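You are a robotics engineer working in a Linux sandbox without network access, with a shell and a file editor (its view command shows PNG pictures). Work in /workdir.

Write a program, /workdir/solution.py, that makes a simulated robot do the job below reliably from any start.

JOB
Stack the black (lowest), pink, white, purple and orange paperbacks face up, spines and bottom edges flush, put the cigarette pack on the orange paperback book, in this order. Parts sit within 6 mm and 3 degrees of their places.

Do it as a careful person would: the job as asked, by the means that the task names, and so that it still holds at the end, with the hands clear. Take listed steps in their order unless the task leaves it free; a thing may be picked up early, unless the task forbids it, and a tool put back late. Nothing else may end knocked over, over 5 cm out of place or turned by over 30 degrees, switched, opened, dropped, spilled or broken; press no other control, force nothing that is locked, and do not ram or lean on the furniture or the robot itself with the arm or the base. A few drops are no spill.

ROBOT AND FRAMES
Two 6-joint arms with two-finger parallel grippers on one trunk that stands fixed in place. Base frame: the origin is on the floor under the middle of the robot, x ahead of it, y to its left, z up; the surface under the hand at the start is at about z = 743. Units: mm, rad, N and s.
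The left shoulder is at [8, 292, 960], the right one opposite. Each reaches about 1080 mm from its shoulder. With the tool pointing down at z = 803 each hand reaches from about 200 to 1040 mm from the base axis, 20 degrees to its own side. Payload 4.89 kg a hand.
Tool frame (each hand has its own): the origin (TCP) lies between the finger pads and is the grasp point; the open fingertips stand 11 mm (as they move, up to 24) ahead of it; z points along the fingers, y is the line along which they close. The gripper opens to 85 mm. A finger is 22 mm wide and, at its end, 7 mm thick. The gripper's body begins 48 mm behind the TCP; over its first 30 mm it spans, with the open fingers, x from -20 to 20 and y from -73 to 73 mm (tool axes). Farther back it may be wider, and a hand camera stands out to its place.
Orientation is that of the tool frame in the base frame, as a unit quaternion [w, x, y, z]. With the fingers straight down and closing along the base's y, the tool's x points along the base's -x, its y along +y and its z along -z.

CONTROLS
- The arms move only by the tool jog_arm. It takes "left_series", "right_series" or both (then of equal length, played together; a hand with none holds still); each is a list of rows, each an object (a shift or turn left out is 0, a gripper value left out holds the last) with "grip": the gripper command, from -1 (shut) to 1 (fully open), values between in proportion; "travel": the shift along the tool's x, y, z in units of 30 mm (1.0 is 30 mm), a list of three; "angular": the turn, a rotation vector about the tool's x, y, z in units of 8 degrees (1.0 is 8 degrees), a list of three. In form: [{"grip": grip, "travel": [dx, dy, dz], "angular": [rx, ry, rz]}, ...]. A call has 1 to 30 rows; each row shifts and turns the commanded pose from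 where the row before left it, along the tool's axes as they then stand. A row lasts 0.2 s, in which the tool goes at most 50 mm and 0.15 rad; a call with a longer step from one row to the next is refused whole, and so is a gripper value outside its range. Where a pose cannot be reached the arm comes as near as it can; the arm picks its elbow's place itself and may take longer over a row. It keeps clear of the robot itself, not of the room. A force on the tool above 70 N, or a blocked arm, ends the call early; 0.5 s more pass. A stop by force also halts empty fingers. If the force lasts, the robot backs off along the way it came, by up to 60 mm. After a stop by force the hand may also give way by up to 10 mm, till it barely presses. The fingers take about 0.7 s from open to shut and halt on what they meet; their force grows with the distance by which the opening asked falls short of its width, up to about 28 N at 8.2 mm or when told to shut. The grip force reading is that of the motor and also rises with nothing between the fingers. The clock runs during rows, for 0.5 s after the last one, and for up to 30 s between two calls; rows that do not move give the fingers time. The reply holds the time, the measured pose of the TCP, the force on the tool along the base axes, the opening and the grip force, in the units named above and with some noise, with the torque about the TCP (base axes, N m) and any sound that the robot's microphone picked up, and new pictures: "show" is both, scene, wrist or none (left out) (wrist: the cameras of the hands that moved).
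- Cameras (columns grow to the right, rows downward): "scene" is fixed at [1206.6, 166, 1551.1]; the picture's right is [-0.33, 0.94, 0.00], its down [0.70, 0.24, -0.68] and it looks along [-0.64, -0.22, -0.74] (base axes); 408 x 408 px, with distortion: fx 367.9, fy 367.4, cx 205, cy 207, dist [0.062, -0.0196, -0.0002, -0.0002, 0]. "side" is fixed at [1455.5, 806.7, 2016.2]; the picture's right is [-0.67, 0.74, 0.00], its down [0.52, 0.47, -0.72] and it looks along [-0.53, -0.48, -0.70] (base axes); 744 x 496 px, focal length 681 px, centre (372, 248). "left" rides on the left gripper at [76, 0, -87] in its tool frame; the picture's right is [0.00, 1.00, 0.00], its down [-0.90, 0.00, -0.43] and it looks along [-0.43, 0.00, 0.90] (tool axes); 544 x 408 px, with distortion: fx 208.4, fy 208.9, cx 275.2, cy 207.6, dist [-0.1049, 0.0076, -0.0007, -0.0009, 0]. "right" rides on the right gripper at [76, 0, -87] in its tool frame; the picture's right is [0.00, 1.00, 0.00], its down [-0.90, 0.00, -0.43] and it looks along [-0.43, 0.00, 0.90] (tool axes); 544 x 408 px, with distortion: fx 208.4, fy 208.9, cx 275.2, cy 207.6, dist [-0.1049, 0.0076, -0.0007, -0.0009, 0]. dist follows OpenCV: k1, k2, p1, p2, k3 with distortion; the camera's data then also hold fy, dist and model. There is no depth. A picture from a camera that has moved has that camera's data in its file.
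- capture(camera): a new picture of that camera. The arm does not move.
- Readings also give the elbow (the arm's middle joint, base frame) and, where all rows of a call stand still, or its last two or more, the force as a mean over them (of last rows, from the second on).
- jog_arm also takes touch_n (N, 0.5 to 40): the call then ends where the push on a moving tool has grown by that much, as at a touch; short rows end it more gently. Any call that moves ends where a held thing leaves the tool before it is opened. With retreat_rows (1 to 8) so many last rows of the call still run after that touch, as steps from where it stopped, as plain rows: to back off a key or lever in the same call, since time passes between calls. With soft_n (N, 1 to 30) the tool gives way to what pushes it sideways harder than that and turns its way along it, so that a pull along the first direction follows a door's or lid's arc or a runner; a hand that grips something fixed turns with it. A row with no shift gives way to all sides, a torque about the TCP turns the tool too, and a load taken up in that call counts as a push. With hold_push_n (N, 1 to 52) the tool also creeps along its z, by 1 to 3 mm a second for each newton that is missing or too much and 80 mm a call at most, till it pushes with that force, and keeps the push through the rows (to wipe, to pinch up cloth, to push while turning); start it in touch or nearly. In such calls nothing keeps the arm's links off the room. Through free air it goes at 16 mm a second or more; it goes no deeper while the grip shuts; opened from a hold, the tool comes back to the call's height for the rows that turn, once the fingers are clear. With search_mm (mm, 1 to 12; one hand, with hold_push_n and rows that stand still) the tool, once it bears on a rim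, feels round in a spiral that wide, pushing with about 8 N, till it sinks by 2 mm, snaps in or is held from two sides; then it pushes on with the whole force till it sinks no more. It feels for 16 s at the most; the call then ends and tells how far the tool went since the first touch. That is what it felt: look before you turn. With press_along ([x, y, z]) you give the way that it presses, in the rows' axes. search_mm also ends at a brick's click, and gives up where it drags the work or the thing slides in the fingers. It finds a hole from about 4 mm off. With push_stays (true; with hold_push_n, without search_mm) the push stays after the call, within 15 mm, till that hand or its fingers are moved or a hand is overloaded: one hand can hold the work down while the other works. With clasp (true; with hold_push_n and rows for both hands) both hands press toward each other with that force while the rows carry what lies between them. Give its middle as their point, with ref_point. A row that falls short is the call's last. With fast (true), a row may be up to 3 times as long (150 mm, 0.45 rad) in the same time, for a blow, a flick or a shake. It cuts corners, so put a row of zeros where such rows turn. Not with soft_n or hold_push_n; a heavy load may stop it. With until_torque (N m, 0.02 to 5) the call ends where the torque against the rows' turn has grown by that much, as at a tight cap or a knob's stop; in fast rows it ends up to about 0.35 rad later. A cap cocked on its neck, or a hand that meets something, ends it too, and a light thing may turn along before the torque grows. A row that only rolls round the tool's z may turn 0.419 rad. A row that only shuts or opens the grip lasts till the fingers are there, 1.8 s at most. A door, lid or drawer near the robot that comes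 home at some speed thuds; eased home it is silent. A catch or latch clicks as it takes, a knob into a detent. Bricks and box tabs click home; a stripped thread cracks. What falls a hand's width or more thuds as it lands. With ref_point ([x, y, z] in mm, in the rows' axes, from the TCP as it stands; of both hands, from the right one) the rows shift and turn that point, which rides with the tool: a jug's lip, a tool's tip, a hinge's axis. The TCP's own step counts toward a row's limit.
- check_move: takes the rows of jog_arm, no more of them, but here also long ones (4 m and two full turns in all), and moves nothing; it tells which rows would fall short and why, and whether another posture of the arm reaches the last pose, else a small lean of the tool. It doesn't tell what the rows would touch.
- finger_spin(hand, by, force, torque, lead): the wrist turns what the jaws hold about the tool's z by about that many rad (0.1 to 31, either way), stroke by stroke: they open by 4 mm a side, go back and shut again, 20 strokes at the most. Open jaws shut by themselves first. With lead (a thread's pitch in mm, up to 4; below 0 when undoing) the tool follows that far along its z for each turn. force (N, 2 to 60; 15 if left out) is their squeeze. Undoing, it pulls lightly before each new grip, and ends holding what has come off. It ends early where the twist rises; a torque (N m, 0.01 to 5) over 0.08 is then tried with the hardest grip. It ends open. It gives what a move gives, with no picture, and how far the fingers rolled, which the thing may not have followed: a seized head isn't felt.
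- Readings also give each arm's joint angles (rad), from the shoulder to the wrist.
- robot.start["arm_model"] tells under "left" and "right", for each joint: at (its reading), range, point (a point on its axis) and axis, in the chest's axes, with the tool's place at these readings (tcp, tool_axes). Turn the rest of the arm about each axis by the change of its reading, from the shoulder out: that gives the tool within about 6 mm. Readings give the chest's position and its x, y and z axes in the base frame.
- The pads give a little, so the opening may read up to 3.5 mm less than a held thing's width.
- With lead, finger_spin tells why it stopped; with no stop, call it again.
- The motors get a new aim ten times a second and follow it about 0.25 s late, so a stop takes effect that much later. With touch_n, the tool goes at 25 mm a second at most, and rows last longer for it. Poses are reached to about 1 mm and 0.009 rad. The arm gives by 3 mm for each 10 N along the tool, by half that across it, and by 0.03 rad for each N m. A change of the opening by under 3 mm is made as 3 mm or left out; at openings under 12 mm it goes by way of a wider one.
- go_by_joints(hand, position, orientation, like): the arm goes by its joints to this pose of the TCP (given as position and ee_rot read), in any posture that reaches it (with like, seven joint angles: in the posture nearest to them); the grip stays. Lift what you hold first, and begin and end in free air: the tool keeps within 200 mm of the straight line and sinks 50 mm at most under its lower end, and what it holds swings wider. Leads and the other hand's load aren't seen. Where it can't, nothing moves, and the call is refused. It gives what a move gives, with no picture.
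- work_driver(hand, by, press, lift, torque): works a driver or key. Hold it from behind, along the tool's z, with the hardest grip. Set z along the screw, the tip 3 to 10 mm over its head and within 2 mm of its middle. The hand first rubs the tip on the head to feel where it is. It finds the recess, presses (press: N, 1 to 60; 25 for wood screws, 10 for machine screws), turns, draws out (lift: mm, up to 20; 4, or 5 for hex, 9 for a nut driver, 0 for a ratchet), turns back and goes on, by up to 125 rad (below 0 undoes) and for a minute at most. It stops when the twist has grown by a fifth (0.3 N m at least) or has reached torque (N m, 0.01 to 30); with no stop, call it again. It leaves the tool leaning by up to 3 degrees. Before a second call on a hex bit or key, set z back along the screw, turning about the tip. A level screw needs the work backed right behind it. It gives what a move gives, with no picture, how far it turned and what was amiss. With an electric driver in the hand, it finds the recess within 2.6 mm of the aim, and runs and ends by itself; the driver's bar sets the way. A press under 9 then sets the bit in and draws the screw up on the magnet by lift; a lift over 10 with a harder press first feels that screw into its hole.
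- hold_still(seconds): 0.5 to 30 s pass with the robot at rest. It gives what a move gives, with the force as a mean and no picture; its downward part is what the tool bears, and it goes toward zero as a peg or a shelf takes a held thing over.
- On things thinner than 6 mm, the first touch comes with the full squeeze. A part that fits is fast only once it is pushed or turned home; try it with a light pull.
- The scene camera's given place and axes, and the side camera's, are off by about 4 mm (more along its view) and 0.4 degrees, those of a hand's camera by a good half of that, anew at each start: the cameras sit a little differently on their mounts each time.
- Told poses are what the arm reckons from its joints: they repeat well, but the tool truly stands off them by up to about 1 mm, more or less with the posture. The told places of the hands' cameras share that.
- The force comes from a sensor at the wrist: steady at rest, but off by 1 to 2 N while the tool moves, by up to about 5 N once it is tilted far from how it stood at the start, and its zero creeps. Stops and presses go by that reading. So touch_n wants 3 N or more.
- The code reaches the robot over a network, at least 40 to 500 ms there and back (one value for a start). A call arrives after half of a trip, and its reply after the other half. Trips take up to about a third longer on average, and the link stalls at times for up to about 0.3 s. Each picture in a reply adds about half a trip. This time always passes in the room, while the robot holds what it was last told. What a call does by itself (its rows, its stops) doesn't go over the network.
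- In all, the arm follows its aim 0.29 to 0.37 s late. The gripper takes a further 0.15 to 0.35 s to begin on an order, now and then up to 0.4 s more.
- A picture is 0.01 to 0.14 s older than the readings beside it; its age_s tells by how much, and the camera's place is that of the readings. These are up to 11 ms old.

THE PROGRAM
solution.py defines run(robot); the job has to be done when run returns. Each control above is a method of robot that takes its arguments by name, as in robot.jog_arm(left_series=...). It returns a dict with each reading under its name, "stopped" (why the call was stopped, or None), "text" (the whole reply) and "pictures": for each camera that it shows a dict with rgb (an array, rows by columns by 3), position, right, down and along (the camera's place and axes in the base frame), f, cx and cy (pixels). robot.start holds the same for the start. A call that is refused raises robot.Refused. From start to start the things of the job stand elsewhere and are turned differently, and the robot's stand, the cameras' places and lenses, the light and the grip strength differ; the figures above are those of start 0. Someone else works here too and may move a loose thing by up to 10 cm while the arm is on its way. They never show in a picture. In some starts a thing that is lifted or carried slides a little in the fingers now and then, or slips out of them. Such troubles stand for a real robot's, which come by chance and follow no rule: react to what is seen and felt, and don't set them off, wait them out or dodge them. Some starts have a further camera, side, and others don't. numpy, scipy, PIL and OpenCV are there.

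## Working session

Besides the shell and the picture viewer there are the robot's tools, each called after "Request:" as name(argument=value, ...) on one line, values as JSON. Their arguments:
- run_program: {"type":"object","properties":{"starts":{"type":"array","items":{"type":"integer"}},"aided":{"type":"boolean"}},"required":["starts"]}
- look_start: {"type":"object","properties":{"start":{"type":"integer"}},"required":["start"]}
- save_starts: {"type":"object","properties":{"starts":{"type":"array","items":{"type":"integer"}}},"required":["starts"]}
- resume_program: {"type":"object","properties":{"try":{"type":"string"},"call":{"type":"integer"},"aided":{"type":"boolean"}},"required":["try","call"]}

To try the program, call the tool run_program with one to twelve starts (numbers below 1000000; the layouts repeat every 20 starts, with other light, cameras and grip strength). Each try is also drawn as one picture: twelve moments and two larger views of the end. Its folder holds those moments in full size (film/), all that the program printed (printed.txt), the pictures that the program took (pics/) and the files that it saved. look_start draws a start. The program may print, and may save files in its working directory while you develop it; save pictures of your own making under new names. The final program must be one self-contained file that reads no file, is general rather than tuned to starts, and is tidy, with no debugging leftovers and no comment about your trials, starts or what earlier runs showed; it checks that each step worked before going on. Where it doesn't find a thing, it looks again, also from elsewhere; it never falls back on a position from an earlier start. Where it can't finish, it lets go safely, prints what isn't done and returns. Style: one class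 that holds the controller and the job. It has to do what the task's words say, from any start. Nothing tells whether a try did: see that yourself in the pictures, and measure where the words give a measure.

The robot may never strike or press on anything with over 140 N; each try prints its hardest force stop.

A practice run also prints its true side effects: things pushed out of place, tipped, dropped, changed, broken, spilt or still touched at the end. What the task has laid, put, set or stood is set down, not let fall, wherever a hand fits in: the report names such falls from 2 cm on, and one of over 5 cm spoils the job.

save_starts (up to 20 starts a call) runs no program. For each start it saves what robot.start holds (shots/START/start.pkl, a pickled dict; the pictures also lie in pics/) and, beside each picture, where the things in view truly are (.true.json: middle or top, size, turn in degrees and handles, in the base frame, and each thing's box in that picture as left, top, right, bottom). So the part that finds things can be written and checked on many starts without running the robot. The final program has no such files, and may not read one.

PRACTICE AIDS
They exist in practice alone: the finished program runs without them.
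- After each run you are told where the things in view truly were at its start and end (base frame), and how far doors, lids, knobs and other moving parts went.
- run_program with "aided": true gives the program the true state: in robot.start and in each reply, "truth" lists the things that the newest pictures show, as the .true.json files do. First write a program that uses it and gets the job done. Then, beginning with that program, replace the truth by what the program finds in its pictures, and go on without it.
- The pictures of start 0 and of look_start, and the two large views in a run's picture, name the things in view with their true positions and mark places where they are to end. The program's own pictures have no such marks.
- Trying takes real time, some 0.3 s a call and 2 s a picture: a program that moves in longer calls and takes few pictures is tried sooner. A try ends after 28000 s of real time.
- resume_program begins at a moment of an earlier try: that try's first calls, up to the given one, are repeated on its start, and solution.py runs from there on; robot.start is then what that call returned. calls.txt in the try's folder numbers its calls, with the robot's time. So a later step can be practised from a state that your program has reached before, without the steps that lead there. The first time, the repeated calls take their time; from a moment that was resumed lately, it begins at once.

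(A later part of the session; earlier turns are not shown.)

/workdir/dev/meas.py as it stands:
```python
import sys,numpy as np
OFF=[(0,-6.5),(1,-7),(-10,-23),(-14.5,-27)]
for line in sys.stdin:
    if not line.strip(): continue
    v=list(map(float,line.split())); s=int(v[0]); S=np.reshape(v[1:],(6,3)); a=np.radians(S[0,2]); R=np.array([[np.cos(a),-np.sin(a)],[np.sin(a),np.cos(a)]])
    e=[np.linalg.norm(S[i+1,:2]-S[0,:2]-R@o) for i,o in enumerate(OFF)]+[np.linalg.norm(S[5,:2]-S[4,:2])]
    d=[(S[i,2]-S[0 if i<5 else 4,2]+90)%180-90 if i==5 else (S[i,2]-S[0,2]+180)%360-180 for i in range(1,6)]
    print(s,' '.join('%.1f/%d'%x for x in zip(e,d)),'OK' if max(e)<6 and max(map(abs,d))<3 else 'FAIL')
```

Request:
run_program(starts=[800,801,802,803,804,805,806,807,808,809], aided=false)

```text
start 800: the program ran to its end; ended at 472 s after 295 calls; force stops 0; side effects: none; picture: runs/039_start800/film.png
truly, at the start (base frame, mm): black paperback book middle [627.0, -433.0, 755.0], turned 99.0 degrees; pale pink paperback book middle [563.0, -343.0, 745.0], turned 149.0 degrees; white paperback book middle [448.0, -193.0, 746.0], turned 167.0 degrees; purple paperback book middle [605.0, 34.0, 748.0], turned 92.0 degrees; orange paperback book middle [629.0, 217.0, 747.0], turned 67.0 degrees; cigarette pack middle [871.0, -117.0, 753.0], turned -128.0 degrees; cover of the black paperback book middle [628.0, -434.0, 771.0], turned to -0.0 degrees (shut 0.0, open 180.0); front half of the black paperback book middle [627.0, -433.0, 765.0], turned to -0.0 degrees (shut 0.0, open 180.0); cover of the purple paperback book middle [605.0, 34.0, 762.0], turned to -0.0 degrees (shut 0.0, open 180.0); front half of the purple paperback book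 middle [605.0, 34.0, 757.0], turned to -0.0 degrees (shut 0.0, open 180.0); cover of the pale pink paperback book middle [563.0, -343.0, 751.0], turned to -0.0 degrees (shut 0.0, open 180.0); front half of the pale pink paperback book middle [563.0, -343.0, 749.0], turned to -0.0 degrees (shut 0.0, open 180.0); cover of the orange paperback book middle [629.0, 217.0, 758.0], turned to -0.0 degrees (shut 0.0, open 180.0); front half of the orange paperback book middle [629.0, 217.0, 754.0], turned to -0.0 degrees (shut 0.0, open 180.0); cover of the white paperback book middle [448.0, -193.0, 754.0], turned to -0.0 degrees (shut 0.0, open 180.0); front half of the white paperback book middle [448.0, -193.0, 751.0], turned to -0.0 degrees (shut 0.0, open 180.0)
truly, at the end (base frame, mm): black paperback book middle [745.0, -141.0, 748.0], turned 145.0 degrees; pale pink paperback book middle [748.0, -136.0, 766.0], turned 145.0 degrees; white paperback book middle [747.0, -134.0, 776.0], turned 146.0 degrees; purple paperback book middle [768.0, -127.0, 790.0], turned 146.0 degrees; orange paperback book middle [772.0, -127.0, 809.0], turned 145.0 degrees; cigarette pack middle [773.0, -128.0, 831.0], turned 145.0 degrees; wooden book rack middle [505.0, 560.0, 808.0], turned -180.0 degrees; book middle [515.0, 635.0, 857.0], turned 90.0 degrees; cover of the yellow paperback book middle [752.0, 412.0, 775.0], turned to -0.0 degrees (shut 0.0, open 180.0); front half of the yellow paperback book middle [752.0, 412.0, 772.0], turned to -0.0 degrees (shut 0.0, open 180.0); yellow paperback book middle [752.0, 412.0, 765.0], turned 86.0 degrees; cover of the blue paperback book middle [750.0, 415.0, 760.0], turned to -0.0 degrees (shut 0.0, open 180.0); front half of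 the blue paperback book middle [750.0, 415.0, 756.0], turned to -0.0 degrees (shut 0.0, open 180.0); cigarette pack lid middle [749.0, -162.0, 834.0], turned to -0.0 degrees (shut 0.0, open 150.0); blue paperback book middle [750.0, 415.0, 747.0], turned 94.0 degrees; cover of the white paperback book middle [747.0, -134.0, 784.0], turned to -0.0 degrees (shut 0.0, open 180.0)
truly, parts that move: cover of the black paperback book turns from 0 (shut) to 180 (open) degrees: -0 at the start, -0 to -0 on the way, -0 at the end; front half of the black paperback book turns from 0 (shut) to 180 (open) degrees: -0 at the start, -0 to -0 on the way, -0 at the end; cover of the purple paperback book turns from 0 (shut) to 180 (open) degrees: -0 at the start, -0 to -0 on the way, -0 at the end; front half of the purple paperback book turns from 0 (shut) to 180 (open) degrees: -0 at the start, -0 to -0 on the way, -0 at the end; cover of the pale pink paperback book turns from 0 (shut) to 180 (open) degrees: -0 at the start, -0 to -0 on the way, -0 at the end; front half of the pale pink paperback book turns from 0 (shut) to 180 (open) degrees: -0 at the start, -0 to -0 on the way, -0 at the end; cover of the orange paperback book turns from 0 (shut) to 180 (open) degrees: -0 at the start, -0 to -0 on the way, -0 at the end; front half of the orange paperback book turns from 0 (shut) to 180 (open) degrees: -0 at the start, -0 to -0 on the way, -0 at the end

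start 801: the program ran to its end; ended at 441 s after 279 calls; force stops 0; side effects: none; picture: runs/039_start801/film.png
truly, at the start (base frame, mm): black paperback book middle [578.0, -283.0, 755.0], turned 104.0 degrees; pale pink paperback book middle [506.0, -199.0, 745.0], turned 154.0 degrees; white paperback book middle [411.0, -42.0, 746.0], turned 161.0 degrees; purple paperback book middle [522.0, 209.0, 748.0], turned -84.0 degrees; orange paperback book middle [525.0, 391.0, 747.0], turned -87.0 degrees; cigarette pack middle [764.0, -20.0, 753.0], turned 65.0 degrees; cover of the purple paperback book middle [522.0, 209.0, 762.0], turned to -0.0 degrees (shut 0.0, open 180.0); front half of the purple paperback book middle [522.0, 209.0, 757.0], turned to -0.0 degrees (shut 0.0, open 180.0); cover of the black paperback book middle [579.0, -283.0, 771.0], turned to -0.0 degrees (shut 0.0, open 180.0); front half of the black paperback book middle [579.0, -283.0, 765.0], turned to -0.0 degrees (shut 0.0, open 180.0); cover of the pale pink paperback book middle [506.0, -199.0, 751.0], turned to -0.0 degrees (shut 0.0, open 180.0); front half of the pale pink paperback book middle [506.0, -199.0, 749.0], turned to -0.0 degrees (shut 0.0, open 180.0); cigarette pack lid middle [726.0, -2.0, 756.0], turned to -0.0 degrees (shut 0.0, open 150.0); cover of the orange paperback book middle [525.0, 391.0, 758.0], turned to -0.0 degrees (shut 0.0, open 180.0); cover of the white paperback book middle [411.0, -42.0, 754.0], turned to -0.0 degrees (shut 0.0, open 180.0); front half of the orange paperback book middle [525.0, 391.0, 754.0], turned to -0.0 degrees (shut 0.0, open 180.0)
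truly, at the end (base frame, mm): black paperback book middle [759.0, -39.0, 748.0], turned -135.0 degrees; pale pink paperback book middle [754.0, -33.0, 766.0], turned -135.0 degrees; white paperback book middle [754.0, -35.0, 776.0], turned -135.0 degrees; purple paperback book middle [750.0, -17.0, 790.0], turned -135.0 degrees; orange paperback book middle [752.0, -11.0, 809.0], turned -135.0 degrees; cigarette pack middle [751.0, -9.0, 831.0], turned -136.0 degrees; cover of the yellow paperback book middle [702.0, 562.0, 775.0], turned to -0.0 degrees (shut 0.0, open 180.0); front half of the yellow paperback book middle [702.0, 562.0, 772.0], turned to -0.0 degrees (shut 0.0, open 180.0); yellow paperback book middle [702.0, 562.0, 765.0], turned 86.0 degrees; cover of the blue paperback book middle [700.0, 565.0, 760.0], turned to -0.0 degrees (shut 0.0, open 180.0); front half of the blue paperback book middle [700.0, 565.0, 756.0], turned to -0.0 degrees (shut 0.0, open 180.0); blue paperback book middle [700.0, 565.0, 747.0], turned 94.0 degrees; wooden book rack middle [455.0, 710.0, 808.0], turned 180.0 degrees
truly, parts that move: cover of the purple paperback book turns from 0 (shut) to 180 (open) degrees: -0 at the start, -0 to -0 on the way, -0 at the end; front half of the purple paperback book turns from 0 (shut) to 180 (open) degrees: -0 at the start, -0 to -0 on the way, -0 at the end; cover of the black paperback book turns from 0 (shut) to 180 (open) degrees: -0 at the start, -0 to -0 on the way, -0 at the end; front half of the black paperback book turns from 0 (shut) to 180 (open) degrees: -0 at the start, -0 to -0 on the way, -0 at the end; cover of the pale pink paperback book turns from 0 (shut) to 180 (open) degrees: -0 at the start, -0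 to -0 on the way, -0 at the end; front half of the pale pink paperback book turns from 0 (shut) to 180 (open) degrees: -0 at the start, -0 to -0 on the way, -0 at the end; cigarette pack lid turns from 0 (shut) to 150 (open) degrees: -0 at the start, -0 to -0 on the way, -0 at the end; cover of the orange paperback book turns from 0 (shut) to 180 (open) degrees: -0 at the start, -0 to -0 on the way, -0 at the end

start 802: the program ran to its end; ended at 543 s after 288 calls; force stops 0; side effects: none; picture: runs/039_start802/film.png
truly, at the start (base frame, mm): black paperback book middle [729.0, -242.0, 755.0], turned 108.0 degrees; pale pink paperback book middle [652.0, -163.0, 745.0], turned 158.0 degrees; white paperback book middle [463.0, -63.0, 746.0], turned 165.0 degrees; purple paperback book middle [651.0, 176.0, 748.0], turned 78.0 degrees; orange paperback book middle [580.0, 413.0, 747.0], turned -144.0 degrees; cigarette pack middle [870.0, 63.0, 753.0], turned 149.0 degrees; cover of the purple paperback book middle [651.0, 176.0, 762.0], turned to -0.0 degrees (shut 0.0, open 180.0); cover of the pale pink paperback book middle [652.0, -163.0, 751.0], turned to -0.0 degrees (shut 0.0, open 180.0); front half of the pale pink paperback book middle [652.0, -163.0, 749.0], turned to -0.0 degrees (shut 0.0, open 180.0); front half of the purple paperback book middle [651.0, 176.0, 757.0], turned to -0.0 degrees (shut 0.0, open 180.0); cover of the white paperback book middle [463.0, -63.0, 754.0], turned to -0.0 degrees (shut 0.0, open 180.0); front half of the white paperback book middle [463.0, -63.0, 751.0], turned to -0.0 degrees (shut 0.0, open 180.0); cover of the black paperback book middle [730.0, -242.0, 771.0], turned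 to -0.0 degrees (shut 0.0, open 180.0); front half of the black paperback book middle [730.0, -242.0, 765.0], turned to -0.0 degrees (shut 0.0, open 180.0); cover of the orange paperback book middle [580.0, 413.0, 758.0], turned to -0.0 degrees (shut 0.0, open 180.0); front half of the orange paperback book middle [580.0, 413.0, 754.0], turned to -0.0 degrees (shut 0.0, open 180.0)
truly, at the end (base frame, mm): black paperback book middle [724.0, -73.0, 748.0], turned 139.0 degrees; pale pink paperback book middle [728.0, -71.0, 766.0], turned 138.0 degrees; white paperback book middle [727.0, -67.0, 776.0], turned 139.0 degrees; purple paperback book middle [747.0, -62.0, 790.0], turned 139.0 degrees; orange paperback book middle [754.0, -66.0, 809.0], turned 138.0 degrees; cigarette pack middle [755.0, -64.0, 831.0], turned 139.0 degrees; cigarette pack lid middle [728.0, -95.0, 834.0], turned to -0.0 degrees (shut 0.0, open 150.0); wooden book rack middle [555.0, 710.0, 808.0], turned 180.0 degrees; cover of the white paperback book middle [727.0, -67.0, 784.0], turned to -0.0 degrees (shut 0.0, open 180.0); front half of the white paperback book middle [727.0, -67.0, 781.0], turned to -0.0 degrees (shut 0.0, open 180.0); cover of the orange paperback book middle [754.0, -66.0, 820.0], turned to -0.0 degrees (shut 0.0, open 180.0); cover of the pale pink paperback book middle [728.0, -71.0, 772.0], turned to -0.0 degrees (shut 0.0, open 180.0); cover of the black paperback book middle [724.0, -73.0, 763.0], turned to -0.0 degrees (shut 0.0, open 180.0); front half of the pale pink paperback book middle [728.0, -71.0, 770.0], turned to -0.0 degrees (shut 0.0, open 180.0); front half of the orange paperback book middle [754.0, -66.0, 816.0], turned to -0.0 degrees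 (shut 0.0, open 180.0); front half of the black paperback book middle [724.0, -73.0, 758.0], turned to -0.0 degrees (shut 0.0, open 180.0)
truly, parts that move: cover of the purple paperback book turns from 0 (shut) to 180 (open) degrees: -0 at the start, -0 to -0 on the way, -0 at the end; cover of the pale pink paperback book turns from 0 (shut) to 180 (open) degrees: -0 at the start, -0 to -0 on the way, -0 at the end; front half of the pale pink paperback book turns from 0 (shut) to 180 (open) degrees: -0 at the start, -0 to -0 on the way, -0 at the end; front half of the purple paperback book turns from 0 (shut) to 180 (open) degrees: -0 at the start, -0 to -0 on the way, -0 at the end; cover of the white paperback book turns from 0 (shut) to 180 (open) degrees: -0 at the start, -0 to -0 on the way, -0 at the end; front half of the white paperback book turns from 0 (shut) to 180 (open) degrees: -0 at the start, -0 to -0 on the way, -0 at the end; cover of the black paperback book turns from 0 (shut) to 180 (open) degrees: -0 at the start, -0 to -0 on the way, -0 at the end; front half of the black paperback book turns from 0 (shut) to 180 (open) degrees: -0 at the start, -0 to -0 on the way, -0 at the end

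start 803: the program ran to its end; ended at 614 s after 313 calls; force stops 0; side effects: none; picture: runs/039_start803/film.png
truly, at the start (base frame, mm): black paperback book middle [618.0, -244.0, 755.0], turned 91.0 degrees; pale pink paperback book middle [568.0, -145.0, 745.0], turned 141.0 degrees; white paperback book middle [429.0, -7.0, 746.0], turned 150.0 degrees; purple paperback book middle [565.0, 211.0, 748.0], turned 91.0 degrees; orange paperback book middle [581.0, 397.0, 747.0], turned 126.0 degrees; cigarette pack middle [853.0, 59.0, 753.0], turned 143.0 degrees; cover of the purple paperback book middle [565.0, 211.0, 762.0], turned to -0.0 degrees (shut 0.0, open 180.0); front half of the purple paperback book middle [565.0, 211.0, 757.0], turned to -0.0 degrees (shut 0.0, open 180.0); cover of the orange paperback book middle [581.0, 397.0, 758.0], turned to -0.0 degrees (shut 0.0, open 180.0); front half of the orange paperback book middle [581.0, 397.0, 754.0], turned to -0.0 degrees (shut 0.0, open 180.0); cover of the black paperback book middle [619.0, -245.0, 771.0], turned to -0.0 degrees (shut 0.0, open 180.0); front half of the black paperback book middle [618.0, -244.0, 765.0], turned to -0.0 degrees (shut 0.0, open 180.0); cover of the white paperback book middle [429.0, -7.0, 754.0], turned to -0.0 degrees (shut 0.0, open 180.0); front half of the white paperback book middle [429.0, -7.0, 751.0], turned to -0.0 degrees (shut 0.0, open 180.0); cover of the pale pink paperback book middle [568.0, -145.0, 751.0], turned to -0.0 degrees (shut 0.0, open 180.0); front half of the pale pink paperback book middle [568.0, -145.0, 749.0], turned to -0.0 degrees (shut 0.0, open 180.0)
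truly, at the end (base frame, mm): black paperback book middle [784.0, -119.0, 748.0], turned 162.0 degrees; pale pink paperback book middle [786.0, -113.0, 766.0], turned 161.0 degrees; white paperback book middle [785.0, -112.0, 776.0], turned 161.0 degrees; purple paperback book middle [801.0, -100.0, 790.0], turned 161.0 degrees; orange paperback book middle [807.0, -98.0, 809.0], turned 161.0 degrees; cigarette pack middle [807.0, -97.0, 831.0], turned 161.0 degrees; cigarette pack lid middle [793.0, -136.0, 834.0], turned to -0.0 degrees (shut 0.0, open 150.0); cover of the yellow paperback book middle [752.0, 612.0, 775.0], turned to -0.0 degrees (shut 0.0, open 180.0); front half of the yellow paperback book middle [752.0, 612.0, 772.0], turned to -0.0 degrees (shut 0.0, open 180.0); cover of the white paperback book middle [785.0, -112.0, 784.0], turned to -0.0 degrees (shut 0.0, open 180.0); front half of the white paperback book middle [785.0, -112.0, 781.0], turned to -0.0 degrees (shut 0.0, open 180.0); yellow paperback book middle [752.0, 612.0, 765.0], turned 86.0 degrees; cover of the blue paperback book middle [750.0, 615.0, 760.0], turned to -0.0 degrees (shut 0.0, open 180.0); cover of the black paperback book middle [784.0, -119.0, 763.0], turned to -0.0 degrees (shut 0.0, open 180.0); cover of the pale pink paperback book middle [786.0, -113.0, 772.0], turned to -0.0 degrees (shut 0.0, open 180.0); front half of the blue paperback book middle [750.0, 615.0, 756.0], turned to -0.0 degrees (shut 0.0, open 180.0)
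truly, parts that move: cover of the purple paperback book turns from 0 (shut) to 180 (open) degrees: -0 at the start, -0 to -0 on the way, -0 at the end; front half of the purple paperback book turns from 0 (shut) to 180 (open) degrees: -0 at the start, -0 to -0 on the way, -0 at the end; cover of the orange paperback book turns from 0 (shut) to 180 (open) degrees: -0 at the start, -0 to -0 on the way, -0 at the end; front half of the orange paperback book turns from 0 (shut) to 180 (open) degrees: -0 at the start, -0 to -0 on the way, -0 at the end; cover of the black paperback book turns from 0 (shut) to 180 (open) degrees: -0 at the start, -0 to -0 on the way, -0 at the end; front half of the black paperback book turns from 0 (shut) to 180 (open) degrees: -0 at the start, -0 to -0 on the way, -0 at the end; cover of the white paperback book turns from 0 (shut) to 180 (open) degrees: -0 at the start, -0 to -0 on the way, -0 at the end; front half of the white paperback book turns from 0 (shut) to 180 (open) degrees: -0 at the start, -0 to -0 on the way, -0 at the end

start 804: the program ran to its end; ended at 489 s after 332 calls; force stops 0; side effects: none; picture: runs/039_start804/film.png
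truly, at the start (base frame, mm): black paperback book middle [595.0, -384.0, 755.0], turned 88.0 degrees; pale pink paperback book middle [550.0, -283.0, 745.0], turned 138.0 degrees; white paperback book middle [410.0, -159.0, 746.0], turned 157.0 degrees; purple paperback book middle [618.0, 16.0, 748.0], turned -5.0 degrees; orange paperback book middle [603.0, 295.0, 747.0], turned 72.0 degrees; cigarette pack middle [851.0, 2.0, 753.0], turned -158.0 degrees; cover of the black paperback book middle [595.0, -385.0, 771.0], turned to -0.0 degrees (shut 0.0, open 180.0); front half of the black paperback book middle [595.0, -385.0, 765.0], turned to -0.0 degrees (shut 0.0, open 180.0); cover of the purple paperback book middle [618.0, 16.0, 762.0], turned to -0.0 degrees (shut 0.0, open 180.0); front half of the purple paperback book middle [618.0, 16.0, 757.0], turned to -0.0 degrees (shut 0.0, open 180.0); cover of the pale pink paperback book middle [550.0, -283.0, 751.0], turned to -0.0 degrees (shut 0.0, open 180.0); front half of the pale pink paperback book middle [550.0, -283.0, 749.0], turned to -0.0 degrees (shut 0.0, open 180.0); cover of the orange paperback book middle [603.0, 295.0, 758.0], turned to -0.0 degrees (shut 0.0, open 180.0); front half of the orange paperback book middle [603.0, 295.0, 754.0], turned to -0.0 degrees (shut 0.0, open 180.0); cover of the white paperback book middle [410.0, -159.0, 754.0], turned to -0.0 degrees (shut 0.0, open 180.0); front half of the white paperback book middle [410.0, -159.0, 751.0], turned to -0.0 degrees (shut 0.0, open 180.0)
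truly, at the end (base frame, mm): black paperback book middle [724.0, -107.0, 748.0], turned 43.0 degrees; pale pink paperback book middle [728.0, -114.0, 766.0], turned 43.0 degrees; white paperback book middle [729.0, -113.0, 776.0], turned 43.0 degrees; purple paperback book middle [731.0, -131.0, 790.0], turned 43.0 degrees; orange paperback book middle [731.0, -137.0, 809.0], turned 43.0 degrees; cigarette pack middle [733.0, -136.0, 831.0], turned 43.0 degrees; wooden book rack middle [505.0, 610.0, 808.0], turned 180.0 degrees; book middle [515.0, 685.0, 857.0], turned 90.0 degrees; cover of the yellow paperback book middle [752.0, 462.0, 775.0], turned to -0.0 degrees (shut 0.0, open 180.0); front half of the yellow paperback book middle [752.0, 462.0, 772.0], turned to -0.0 degrees (shut 0.0, open 180.0); cigarette pack lid middle [704.0, -105.0, 834.0], turned to -0.0 degrees (shut 0.0, open 150.0); yellow paperback book middle [752.0, 462.0, 765.0], turned 86.0 degrees; cover of the blue paperback book middle [750.0, 465.0, 760.0], turned to -0.0 degrees (shut 0.0, open 180.0); cover of the orange paperback book middle [731.0, -137.0, 820.0], turned to -0.0 degrees (shut 0.0, open 180.0); front half of the orange paperback book middle [731.0, -137.0, 816.0], turned to -0.0 degrees (shut 0.0, open 180.0); front half of the blue paperback book middle [750.0, 465.0, 756.0], turned to -0.0 degrees (shut 0.0, open 180.0)
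truly, parts that move: cover of the black paperback book turns from 0 (shut) to 180 (open) degrees: -0 at the start, -0 to -0 on the way, -0 at the end; front half of the black paperback book turns from 0 (shut) to 180 (open) degrees: -0 at the start, -0 to -0 on the way, -0 at the end; cover of the purple paperback book turns from 0 (shut) to 180 (open) degrees: -0 at the start, -0 to -0 on the way, -0 at the end; front half of the purple paperback book turns from 0 (shut) to 180 (open) degrees: -0 at the start, -0 to -0 on the way, -0 at the end; cover of the pale pink paperback book turns from 0 (shut) to 180 (open) degrees: -0 at the start, -0 to -0 on the way, -0 at the end; front half of the pale pink paperback book turns from 0 (shut) to 180 (open) degrees: -0 at the start, -0 to -0 on the way, -0 at the end; cover of the orange paperback book turns from 0 (shut) to 180 (open) degrees: -0 at the start, -0 to -0 on the way, -0 at the end; front half of the orange paperback book turns from 0 (shut) to 180 (open) degrees: -0 at the start, -0 to -0 on the way, -0 at the end

start 805: the program ran to its end; ended at 469 s after 269 calls; force stops 0; side effects: none; picture: runs/039_start805/film.png
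truly, at the start (base frame, mm): black paperback book middle [691.0, -293.0, 755.0], turned 93.0 degrees; pale pink paperback book middle [638.0, -196.0, 745.0], turned 143.0 degrees; white paperback book middle [477.0, -45.0, 746.0], turned 152.0 degrees; purple paperback book middle [620.0, 208.0, 748.0], turned 75.0 degrees; orange paperback book middle [659.0, 392.0, 747.0], turned 83.0 degrees; cigarette pack middle [833.0, 13.0, 753.0], turned 49.0 degrees; cover of the black paperback book middle [692.0, -294.0, 771.0], turned to -0.0 degrees (shut 0.0, open 180.0); front half of the black paperback book middle [692.0, -294.0, 765.0], turned to -0.0 degrees (shut 0.0, open 180.0); cover of the pale pink paperback book middle [638.0, -196.0, 751.0], turned to -0.0 degrees (shut 0.0, open 180.0); front half of the pale pink paperback book middle [638.0, -196.0, 749.0], turned to -0.0 degrees (shut 0.0, open 180.0); cover of the purple paperback book middle [620.0, 208.0, 762.0], turned to -0.0 degrees (shut 0.0, open 180.0); front half of the purple paperback book middle [620.0, 208.0, 757.0], turned to -0.0 degrees (shut 0.0, open 180.0); cover of the orange paperback book middle [659.0, 392.0, 758.0], turned to -0.0 degrees (shut 0.0, open 180.0); front half of the orange paperback book middle [659.0, 392.0, 754.0], turned to -0.0 degrees (shut 0.0, open 180.0); cover of the white paperback book middle [477.0, -45.0, 754.0], turned to -0.0 degrees (shut 0.0, open 180.0); front half of the white paperback book middle [477.0, -45.0, 751.0], turned to -0.0 degrees (shut 0.0, open 180.0)
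truly, at the end (base frame, mm): black paperback book middle [766.0, -38.0, 748.0], turned 54.0 degrees; pale pink paperback book middle [771.0, -41.0, 766.0], turned 55.0 degrees; white paperback book middle [772.0, -41.0, 776.0], turned 55.0 degrees; purple paperback book middle [777.0, -59.0, 790.0], turned 55.0 degrees; orange paperback book middle [778.0, -65.0, 809.0], turned 54.0 degrees; cigarette pack middle [781.0, -66.0, 831.0], turned 55.0 degrees; wooden book rack middle [555.0, 710.0, 808.0], turned 180.0 degrees; cigarette pack lid middle [747.0, -41.0, 834.0], turned to -0.0 degrees (shut 0.0, open 150.0); cover of the yellow paperback book middle [802.0, 562.0, 775.0], turned to -0.0 degrees (shut 0.0, open 180.0); front half of the yellow paperback book middle [802.0, 562.0, 772.0], turned to -0.0 degrees (shut 0.0, open 180.0); yellow paperback book middle [802.0, 562.0, 765.0], turned 86.0 degrees; cover of the orange paperback book middle [778.0, -65.0, 820.0], turned to -0.0 degrees (shut 0.0, open 180.0); cover of the blue paperback book middle [800.0, 565.0, 760.0], turned to -0.0 degrees (shut 0.0, open 180.0); front half of the orange paperback book middle [778.0, -65.0, 816.0], turned to -0.0 degrees (shut 0.0, open 180.0); front half of the blue paperback book middle [800.0, 565.0, 756.0], turned to -0.0 degrees (shut 0.0, open 180.0)
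truly, parts that move: cover of the black paperback book turns from 0 (shut) to 180 (open) degrees: -0 at the start, -0 to -0 on the way, -0 at the end; front half of the black paperback book turns from 0 (shut) to 180 (open) degrees: -0 at the start, -0 to -0 on the way, -0 at the end; cover of the pale pink paperback book turns from 0 (shut) to 180 (open) degrees: -0 at the start, -0 to -0 on the way, -0 at the end; front half of the pale pink paperback book turns from 0 (shut) to 180 (open) degrees: -0 at the start, -0 to -0 on the way, -0 at the end; cover of the purple paperback book turns from 0 (shut) to 180 (open) degrees: -0 at the start, -0 to -0 on the way, -0 at the end; front half of the purple paperback book turns from 0 (shut) to 180 (open) degrees: -0 at the start, -0 to -0 on the way, -0 at the end; cover of the orange paperback book turns from 0 (shut) to 180 (open) degrees: -0 at the start, -0 to -0 on the way, -0 at the end; front half of the orange paperback book turns from 0 (shut) to 180 (open) degrees: -0 at the start, -0 to -0 on the way, -0 at the end

start 806: the program ran to its end; ended at 942 s after 678 calls; force stops 0; side effects: none; picture: runs/039_start806/film.png
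truly, at the start (base frame, mm): black paperback book middle [753.0, -227.0, 755.0], turned 92.0 degrees; pale pink paperback book middle [701.0, -129.0, 745.0], turned 142.0 degrees; white paperback book middle [604.0, 11.0, 746.0], turned 153.0 degrees; purple paperback book middle [702.0, 221.0, 748.0], turned 91.0 degrees; orange paperback book middle [810.0, 433.0, 747.0], turned -6.0 degrees; cigarette pack middle [971.0, 129.0, 753.0], turned 32.0 degrees; cover of the black paperback book middle [754.0, -227.0, 771.0], turned to -0.0 degrees (shut 0.0, open 180.0); cover of the pale pink paperback book middle [701.0, -129.0, 751.0], turned to -0.0 degrees (shut 0.0, open 180.0); front half of the black paperback book middle [754.0, -227.0, 765.0], turned to -0.0 degrees (shut 0.0, open 180.0); front half of the pale pink paperback book middle [701.0, -129.0, 749.0], turned to -0.0 degrees (shut 0.0, open 180.0); cover of the white paperback book middle [604.0, 11.0, 754.0], turned to -0.0 degrees (shut 0.0, open 180.0); front half of the white paperback book middle [604.0, 11.0, 751.0], turned to -0.0 degrees (shut 0.0, open 180.0); cover of the purple paperback book middle [702.0, 221.0, 762.0], turned to -0.0 degrees (shut 0.0, open 180.0); front half of the purple paperback book middle [702.0, 221.0, 757.0], turned to -0.0 degrees (shut 0.0, open 180.0)
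truly, at the end (base frame, mm): black paperback book middle [684.0, 193.0, 748.0], turned 66.0 degrees; pale pink paperback book middle [690.0, 190.0, 766.0], turned 66.0 degrees; white paperback book middle [690.0, 191.0, 776.0], turned 65.0 degrees; purple paperback book middle [700.0, 175.0, 790.0], turned 66.0 degrees; orange paperback book middle [703.0, 168.0, 809.0], turned 66.0 degrees; cigarette pack middle [706.0, 168.0, 831.0], turned 66.0 degrees; cigarette pack lid middle [668.0, 185.0, 834.0], turned to -0.0 degrees (shut 0.0, open 150.0); cover of the white paperback book middle [690.0, 191.0, 784.0], turned to -0.0 degrees (shut 0.0, open 180.0); front half of the white paperback book middle [690.0, 191.0, 781.0], turned to -0.0 degrees (shut 0.0, open 180.0); cover of the orange paperback book middle [703.0, 168.0, 820.0], turned to -0.0 degrees (shut 0.0, open 180.0); cover of the purple paperback book middle [700.0, 175.0, 804.0], turned to -0.0 degrees (shut 0.0, open 180.0); front half of the orange paperback book middle [703.0, 168.0, 816.0], turned to -0.0 degrees (shut 0.0, open 180.0); front half of the purple paperback book middle [700.0, 175.0, 799.0], turned to -0.0 degrees (shut 0.0, open 180.0); cover of the pale pink paperback book middle [690.0, 190.0, 772.0], turned to -0.0 degrees (shut 0.0, open 180.0); cover of the black paperback book middle [684.0, 193.0, 763.0], turned to -0.0 degrees (shut 0.0, open 180.0); front half of the pale pink paperback book middle [690.0, 190.0, 770.0], turned to -0.0 degrees (shut 0.0, open 180.0)
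truly, parts that move: cover of the black paperback book turns from 0 (shut) to 180 (open) degrees: -0 at the start, -0 to -0 on the way, -0 at the end; cover of the pale pink paperback book turns from 0 (shut) to 180 (open) degrees: -0 at the start, -0 to -0 on the way, -0 at the end; front half of the black paperback book turns from 0 (shut) to 180 (open) degrees: -0 at the start, -0 to -0 on the way, -0 at the end; front half of the pale pink paperback book turns from 0 (shut) to 180 (open) degrees: -0 at the start, -0 to -0 on the way, -0 at the end; cover of the white paperback book turns from 0 (shut) to 180 (open) degrees: -0 at the start, -0 to -0 on the way, -0 at the end; front half of the white paperback book turns from 0 (shut) to 180 (open) degrees: -0 at the start, -0 to -0 on the way, -0 at the end; cover of the purple paperback book turns from 0 (shut) to 180 (open) degrees: -0 at the start, -0 to -0 on the way, -0 at the end; front half of the purple paperback book turns from 0 (shut) to 180 (open) degrees: -0 at the start, -0 to -0 on the way, -0 at the end

start 807: the program ran to its end; ended at 473 s after 320 calls; force stops 0; side effects: none; picture: runs/039_start807/film.png
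truly, at the start (base frame, mm): black paperback book middle [657.0, -237.0, 755.0], turned 82.0 degrees; pale pink paperback book middle [621.0, -132.0, 745.0], turned 132.0 degrees; white paperback book middle [460.0, -9.0, 746.0], turned 157.0 degrees; purple paperback book middle [622.0, 204.0, 748.0], turned 95.0 degrees; orange paperback book middle [673.0, 416.0, 747.0], turned -145.0 degrees; cigarette pack middle [837.0, 38.0, 753.0], turned -36.0 degrees; cover of the black paperback book middle [657.0, -238.0, 771.0], turned to -0.0 degrees (shut 0.0, open 180.0); front half of the black paperback book middle [657.0, -237.0, 765.0], turned to -0.0 degrees (shut 0.0, open 180.0); cover of the purple paperback book middle [622.0, 204.0, 762.0], turned to -0.0 degrees (shut 0.0, open 180.0); front half of the purple paperback book middle [622.0, 204.0, 757.0], turned to -0.0 degrees (shut 0.0, open 180.0); cover of the pale pink paperback book middle [621.0, -132.0, 751.0], turned to -0.0 degrees (shut 0.0, open 180.0); front half of the pale pink paperback book middle [621.0, -132.0, 749.0], turned to -0.0 degrees (shut 0.0, open 180.0); cover of the orange paperback book middle [673.0, 416.0, 758.0], turned to -0.0 degrees (shut 0.0, open 180.0); front half of the orange paperback book middle [673.0, 416.0, 754.0], turned to -0.0 degrees (shut 0.0, open 180.0); cover of the white paperback book middle [460.0, -9.0, 754.0], turned to -0.0 degrees (shut 0.0, open 180.0); front half of the white paperback book middle [460.0, -9.0, 751.0], turned to -0.0 degrees (shut 0.0, open 180.0)
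truly, at the end (base frame, mm): black paperback book middle [775.0, -2.0, 748.0], turned 44.0 degrees; pale pink paperback book middle [779.0, -7.0, 766.0], turned 43.0 degrees; white paperback book middle [779.0, -7.0, 776.0], turned 43.0 degrees; purple paperback book middle [784.0, -25.0, 790.0], turned 43.0 degrees; orange paperback book middle [783.0, -30.0, 809.0], turned 44.0 degrees; cigarette pack middle [786.0, -31.0, 831.0], turned 43.0 degrees
truly, parts that move: cover of the black paperback book turns from 0 (shut) to 180 (open) degrees: -0 at the start, -0 to -0 on the way, -0 at the end; front half of the black paperback book turns from 0 (shut) to 180 (open) degrees: -0 at the start, -0 to -0 on the way, -0 at the end; cover of the purple paperback book turns from 0 (shut) to 180 (open) degrees: -0 at the start, -0 to -0 on the way, -0 at the end; front half of the purple paperback book turns from 0 (shut) to 180 (open) degrees: -0 at the start, -0 to -0 on the way, -0 at the end; cover of the pale pink paperback book turns from 0 (shut) to 180 (open) degrees: -0 at the start, -0 to -0 on the way, -0 at the end; front half of the pale pink paperback book turns from 0 (shut) to 180 (open) degrees: -0 at the start, -0 to -0 on the way, -0 at the end; cover of the orange paperback book turns from 0 (shut) to 180 (open) degrees: -0 at the start, -0 to -0 on the way, -0 at the end; front half of the orange paperback book turns from 0 (shut) to 180 (open) degrees: -0 at the start, -0 to -0 on the way, -0 at the end

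start 808: the program ran to its end; ended at 434 s after 289 calls; force stops 0; side effects: none; picture: runs/039_start808/film.png
truly, at the start (base frame, mm): black paperback book middle [667.0, -286.0, 755.0], turned 117.0 degrees; pale pink paperback book middle [578.0, -219.0, 745.0], turned 167.0 degrees; white paperback book middle [410.0, -109.0, 746.0], turned 157.0 degrees; purple paperback book middle [556.0, 121.0, 748.0], turned 87.0 degrees; orange paperback book middle [568.0, 343.0, 747.0], turned 179.0 degrees; cigarette pack middle [856.0, 43.0, 753.0], turned -144.0 degrees; cover of the purple paperback book middle [556.0, 121.0, 762.0], turned to -0.0 degrees (shut 0.0, open 180.0); front half of the purple paperback book middle [556.0, 121.0, 757.0], turned to -0.0 degrees (shut 0.0, open 180.0); cover of the orange paperback book middle [568.0, 343.0, 758.0], turned to -0.0 degrees (shut 0.0, open 180.0); front half of the orange paperback book middle [568.0, 343.0, 754.0], turned to -0.0 degrees (shut 0.0, open 180.0); cover of the black paperback book middle [667.0, -286.0, 771.0], turned to -0.0 degrees (shut 0.0, open 180.0); front half of the black paperback book middle [667.0, -286.0, 765.0], turned to -0.0 degrees (shut 0.0, open 180.0); cover of the pale pink paperback book middle [578.0, -219.0, 751.0], turned to -0.0 degrees (shut 0.0, open 180.0); front half of the pale pink paperback book middle [578.0, -219.0, 749.0], turned to -0.0 degrees (shut 0.0, open 180.0); cover of the white paperback book middle [410.0, -109.0, 754.0], turned to -0.0 degrees (shut 0.0, open 180.0); front half of the white paperback book middle [410.0, -109.0, 751.0], turned to -0.0 degrees (shut 0.0, open 180.0)
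truly, at the end (base frame, mm): black paperback book middle [756.0, -157.0, 748.0], turned 168.0 degrees; pale pink paperback book middle [757.0, -151.0, 766.0], turned 168.0 degrees; white paperback book middle [757.0, -150.0, 776.0], turned 168.0 degrees; purple paperback book middle [770.0, -137.0, 790.0], turned 168.0 degrees; orange paperback book middle [776.0, -134.0, 809.0], turned 168.0 degrees; cigarette pack middle [777.0, -133.0, 831.0], turned 168.0 degrees; wooden book rack middle [505.0, 660.0, 808.0], turned 180.0 degrees; cigarette pack lid middle [768.0, -174.0, 834.0], turned to -0.0 degrees (shut 0.0, open 150.0); cover of the yellow paperback book middle [752.0, 512.0, 775.0], turned to -0.0 degrees (shut 0.0, open 180.0); front half of the yellow paperback book middle [752.0, 512.0, 772.0], turned to -0.0 degrees (shut 0.0, open 180.0); yellow paperback book middle [752.0, 512.0, 765.0], turned 86.0 degrees; cover of the blue paperback book middle [750.0, 515.0, 760.0], turned to -0.0 degrees (shut 0.0, open 180.0); front half of the blue paperback book middle [750.0, 515.0, 756.0], turned to -0.0 degrees (shut 0.0, open 180.0); blue paperback book middle [750.0, 515.0, 747.0], turned 94.0 degrees; cover of the white paperback book middle [757.0, -150.0, 784.0], turned to -0.0 degrees (shut 0.0, open 180.0); front half of the white paperback book middle [757.0, -150.0, 781.0], turned to -0.0 degrees (shut 0.0, open 180.0)
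truly, parts that move: cover of the purple paperback book turns from 0 (shut) to 180 (open) degrees: -0 at the start, -0 to -0 on the way, -0 at the end; front half of the purple paperback book turns from 0 (shut) to 180 (open) degrees: -0 at the start, -0 to -0 on the way, -0 at the end; cover of the orange paperback book turns from 0 (shut) to 180 (open) degrees: -0 at the start, -0 to -0 on the way, -0 at the end; front half of the orange paperback book turns from 0 (shut) to 180 (open) degrees: -0 at the start, -0 to -0 on the way, -0 at the end; cover of the black paperback book turns from 0 (shut) to 180 (open) degrees: -0 at the start, -0 to -0 on the way, -0 at the end; front half of the black paperback book turns from 0 (shut) to 180 (open) degrees: -0 at the start, -0 to -0 on the way, -0 at the end; cover of the pale pink paperback book turns from 0 (shut) to 180 (open) degrees: -0 at the start, -0 to -0 on the way, -0 at the end; front half of the pale pink paperback book turns from 0 (shut) to 180 (open) degrees: -0 at the start, -0 to -0 on the way, -0 at the end

start 809: the program ran to its end; ended at 816 s after 439 calls; force stops 0; side effects: none; picture: runs/039_start809/film.png
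truly, at the start (base frame, mm): black paperback book middle [783.0, -365.0, 755.0], turned 105.0 degrees; pale pink paperback book middle [709.0, -282.0, 745.0], turned 155.0 degrees; white paperback book middle [512.0, -150.0, 746.0], turned 149.0 degrees; purple paperback book middle [643.0, 76.0, 748.0], turned 102.0 degrees; orange paperback book middle [655.0, 319.0, 747.0], turned 168.0 degrees; cigarette pack middle [873.0, 54.0, 753.0], turned 169.0 degrees; cover of the black paperback book middle [783.0, -365.0, 771.0], turned to -0.0 degrees (shut 0.0, open 180.0); front half of the black paperback book middle [783.0, -365.0, 765.0], turned to -0.0 degrees (shut 0.0, open 180.0); cover of the purple paperback book middle [643.0, 76.0, 762.0], turned to -0.0 degrees (shut 0.0, open 180.0); cover of the pale pink paperback book middle [709.0, -282.0, 751.0], turned to -0.0 degrees (shut 0.0, open 180.0); front half of the pale pink paperback book middle [709.0, -282.0, 749.0], turned to -0.0 degrees (shut 0.0, open 180.0); front half of the purple paperback book middle [643.0, 76.0, 757.0], turned to -0.0 degrees (shut 0.0, open 180.0); cover of the orange paperback book middle [655.0, 319.0, 758.0], turned to -0.0 degrees (shut 0.0, open 180.0); front half of the orange paperback book middle [655.0, 319.0, 754.0], turned to -0.0 degrees (shut 0.0, open 180.0); cover of the white paperback book middle [512.0, -150.0, 754.0], turned to -0.0 degrees (shut 0.0, open 180.0); front half of the white paperback book middle [512.0, -150.0, 751.0], turned to -0.0 degrees (shut 0.0, open 180.0)
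truly, at the end (base frame, mm): black paperback book middle [788.0, -92.0, 748.0], turned 112.0 degrees; pale pink paperback book middle [793.0, -90.0, 766.0], turned 111.0 degrees; white paperback book middle [792.0, -89.0, 776.0], turned 111.0 degrees; purple paperback book middle [812.0, -94.0, 790.0], turned 112.0 degrees; orange paperback book middle [818.0, -97.0, 809.0], turned 111.0 degrees; cigarette pack middle [822.0, -97.0, 831.0], turned 111.0 degrees; wooden book rack middle [605.0, 610.0, 808.0], turned 180.0 degrees; book middle [615.0, 685.0, 857.0], turned 90.0 degrees; cigarette pack lid middle [783.0, -112.0, 834.0], turned to -0.0 degrees (shut 0.0, open 150.0); cover of the yellow paperback book middle [852.0, 462.0, 775.0], turned to -0.0 degrees (shut 0.0, open 180.0); front half of the yellow paperback book middle [852.0, 462.0, 772.0], turned to -0.0 degrees (shut 0.0, open 180.0); yellow paperback book middle [852.0, 462.0, 765.0], turned 86.0 degrees
truly, parts that move: cover of the black paperback book turns from 0 (shut) to 180 (open) degrees: -0 at the start, -0 to -0 on the way, -0 at the end; front half of the black paperback book turns from 0 (shut) to 180 (open) degrees: -0 at the start, -0 to -0 on the way, -0 at the end; cover of the purple paperback book turns from 0 (shut) to 180 (open) degrees: -0 at the start, -0 to -0 on the way, -0 at the end; cover of the pale pink paperback book turns from 0 (shut) to 180 (open) degrees: -0 at the start, -0 to -0 on the way, -0 at the end; front half of the pale pink paperback book turns from 0 (shut) to 180 (open) degrees: -0 at the start, -0 to -0 on the way, -0 at the end; front half of the purple paperback book turns from 0 (shut) to 180 (open) degrees: -0 at the start, -0 to -0 on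 the way, -0 at the end; cover of the orange paperback book turns from 0 (shut) to 180 (open) degrees: -0 at the start, -0 to -0 on the way, -0 at the end; front half of the orange paperback book turns from 0 (shut) to 180 (open) degrees: -0 at the start, -0 to -0 on the way, -0 at the end
```

```bash
cd /workdir; python3 dev/meas.py <<E
800 745 -141 145 748 -136 145 747 -134 146 768 -127 146 772 -127 145 773 -128 145
801 759 -39 -135 754 -33 -135 754 -35 -135 750 -17 -135 752 -11 -135 751 -9 -136
802 724 -73 139 728 -71 138 727 -67 139 747 -62 139 754 -66 138 755 -64 139
803 784 -119 162 786 -113 161 785 -112 161 801 -100 161 807 -98 161 807 -97 161
804 724 -107 43 728 -114 43 729 -113 43 731 -131 43 731 -137 43 733 -136 43
805 766 -38 54 771 -41 55 772 -41 55 777 -59 55 778 -65 54 781 -66 55
806 684 193 66 690 190 66 690 191 65 700 175 66 703 168 66 706 168 66
807 775 -2 44 779 -7 43 779 -7 43 784 -25 43 783 -30 44 786 -31 43
808 756 -157 168 757 -151 168 757 -150 168 770 -137 168 776 -134 168 777 -133 168
809 788 -92 112 793 -90 111 792 -89 111 812 -94 112 818 -97 111 822 -97 111
E
cat runs/039_*/printed.txt
```

```text
800 0.8/0 1.4/1 1.8/1 0.4/0 1.4/0 OK
801 1.5/0 0.7/0 1.3/0 2.3/0 2.2/-1 OK
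802 2.9/-1 0.8/0 0.4/0 4.1/-1 2.2/1 OK
803 0.2/-1 0.2/-1 0.4/-1 0.9/-1 1.0/0 OK
804 2.3/0 1.6/0 1.4/0 0.9/0 2.2/0 OK
805 0.9/1 0.4/1 1.8/1 1.5/0 3.2/1 OK
806 0.4/0 0.8/-1 1.1/0 0.8/0 3.0/0 OK
807 0.6/-1 1.7/-1 0.5/-1 1.5/0 3.2/-1 OK
808 0.5/0 0.5/0 0.7/0 0.4/0 1.4/0 OK
809 1.1/-1 2.2/-1 1.7/0 1.7/-1 4.0/0 OK
```

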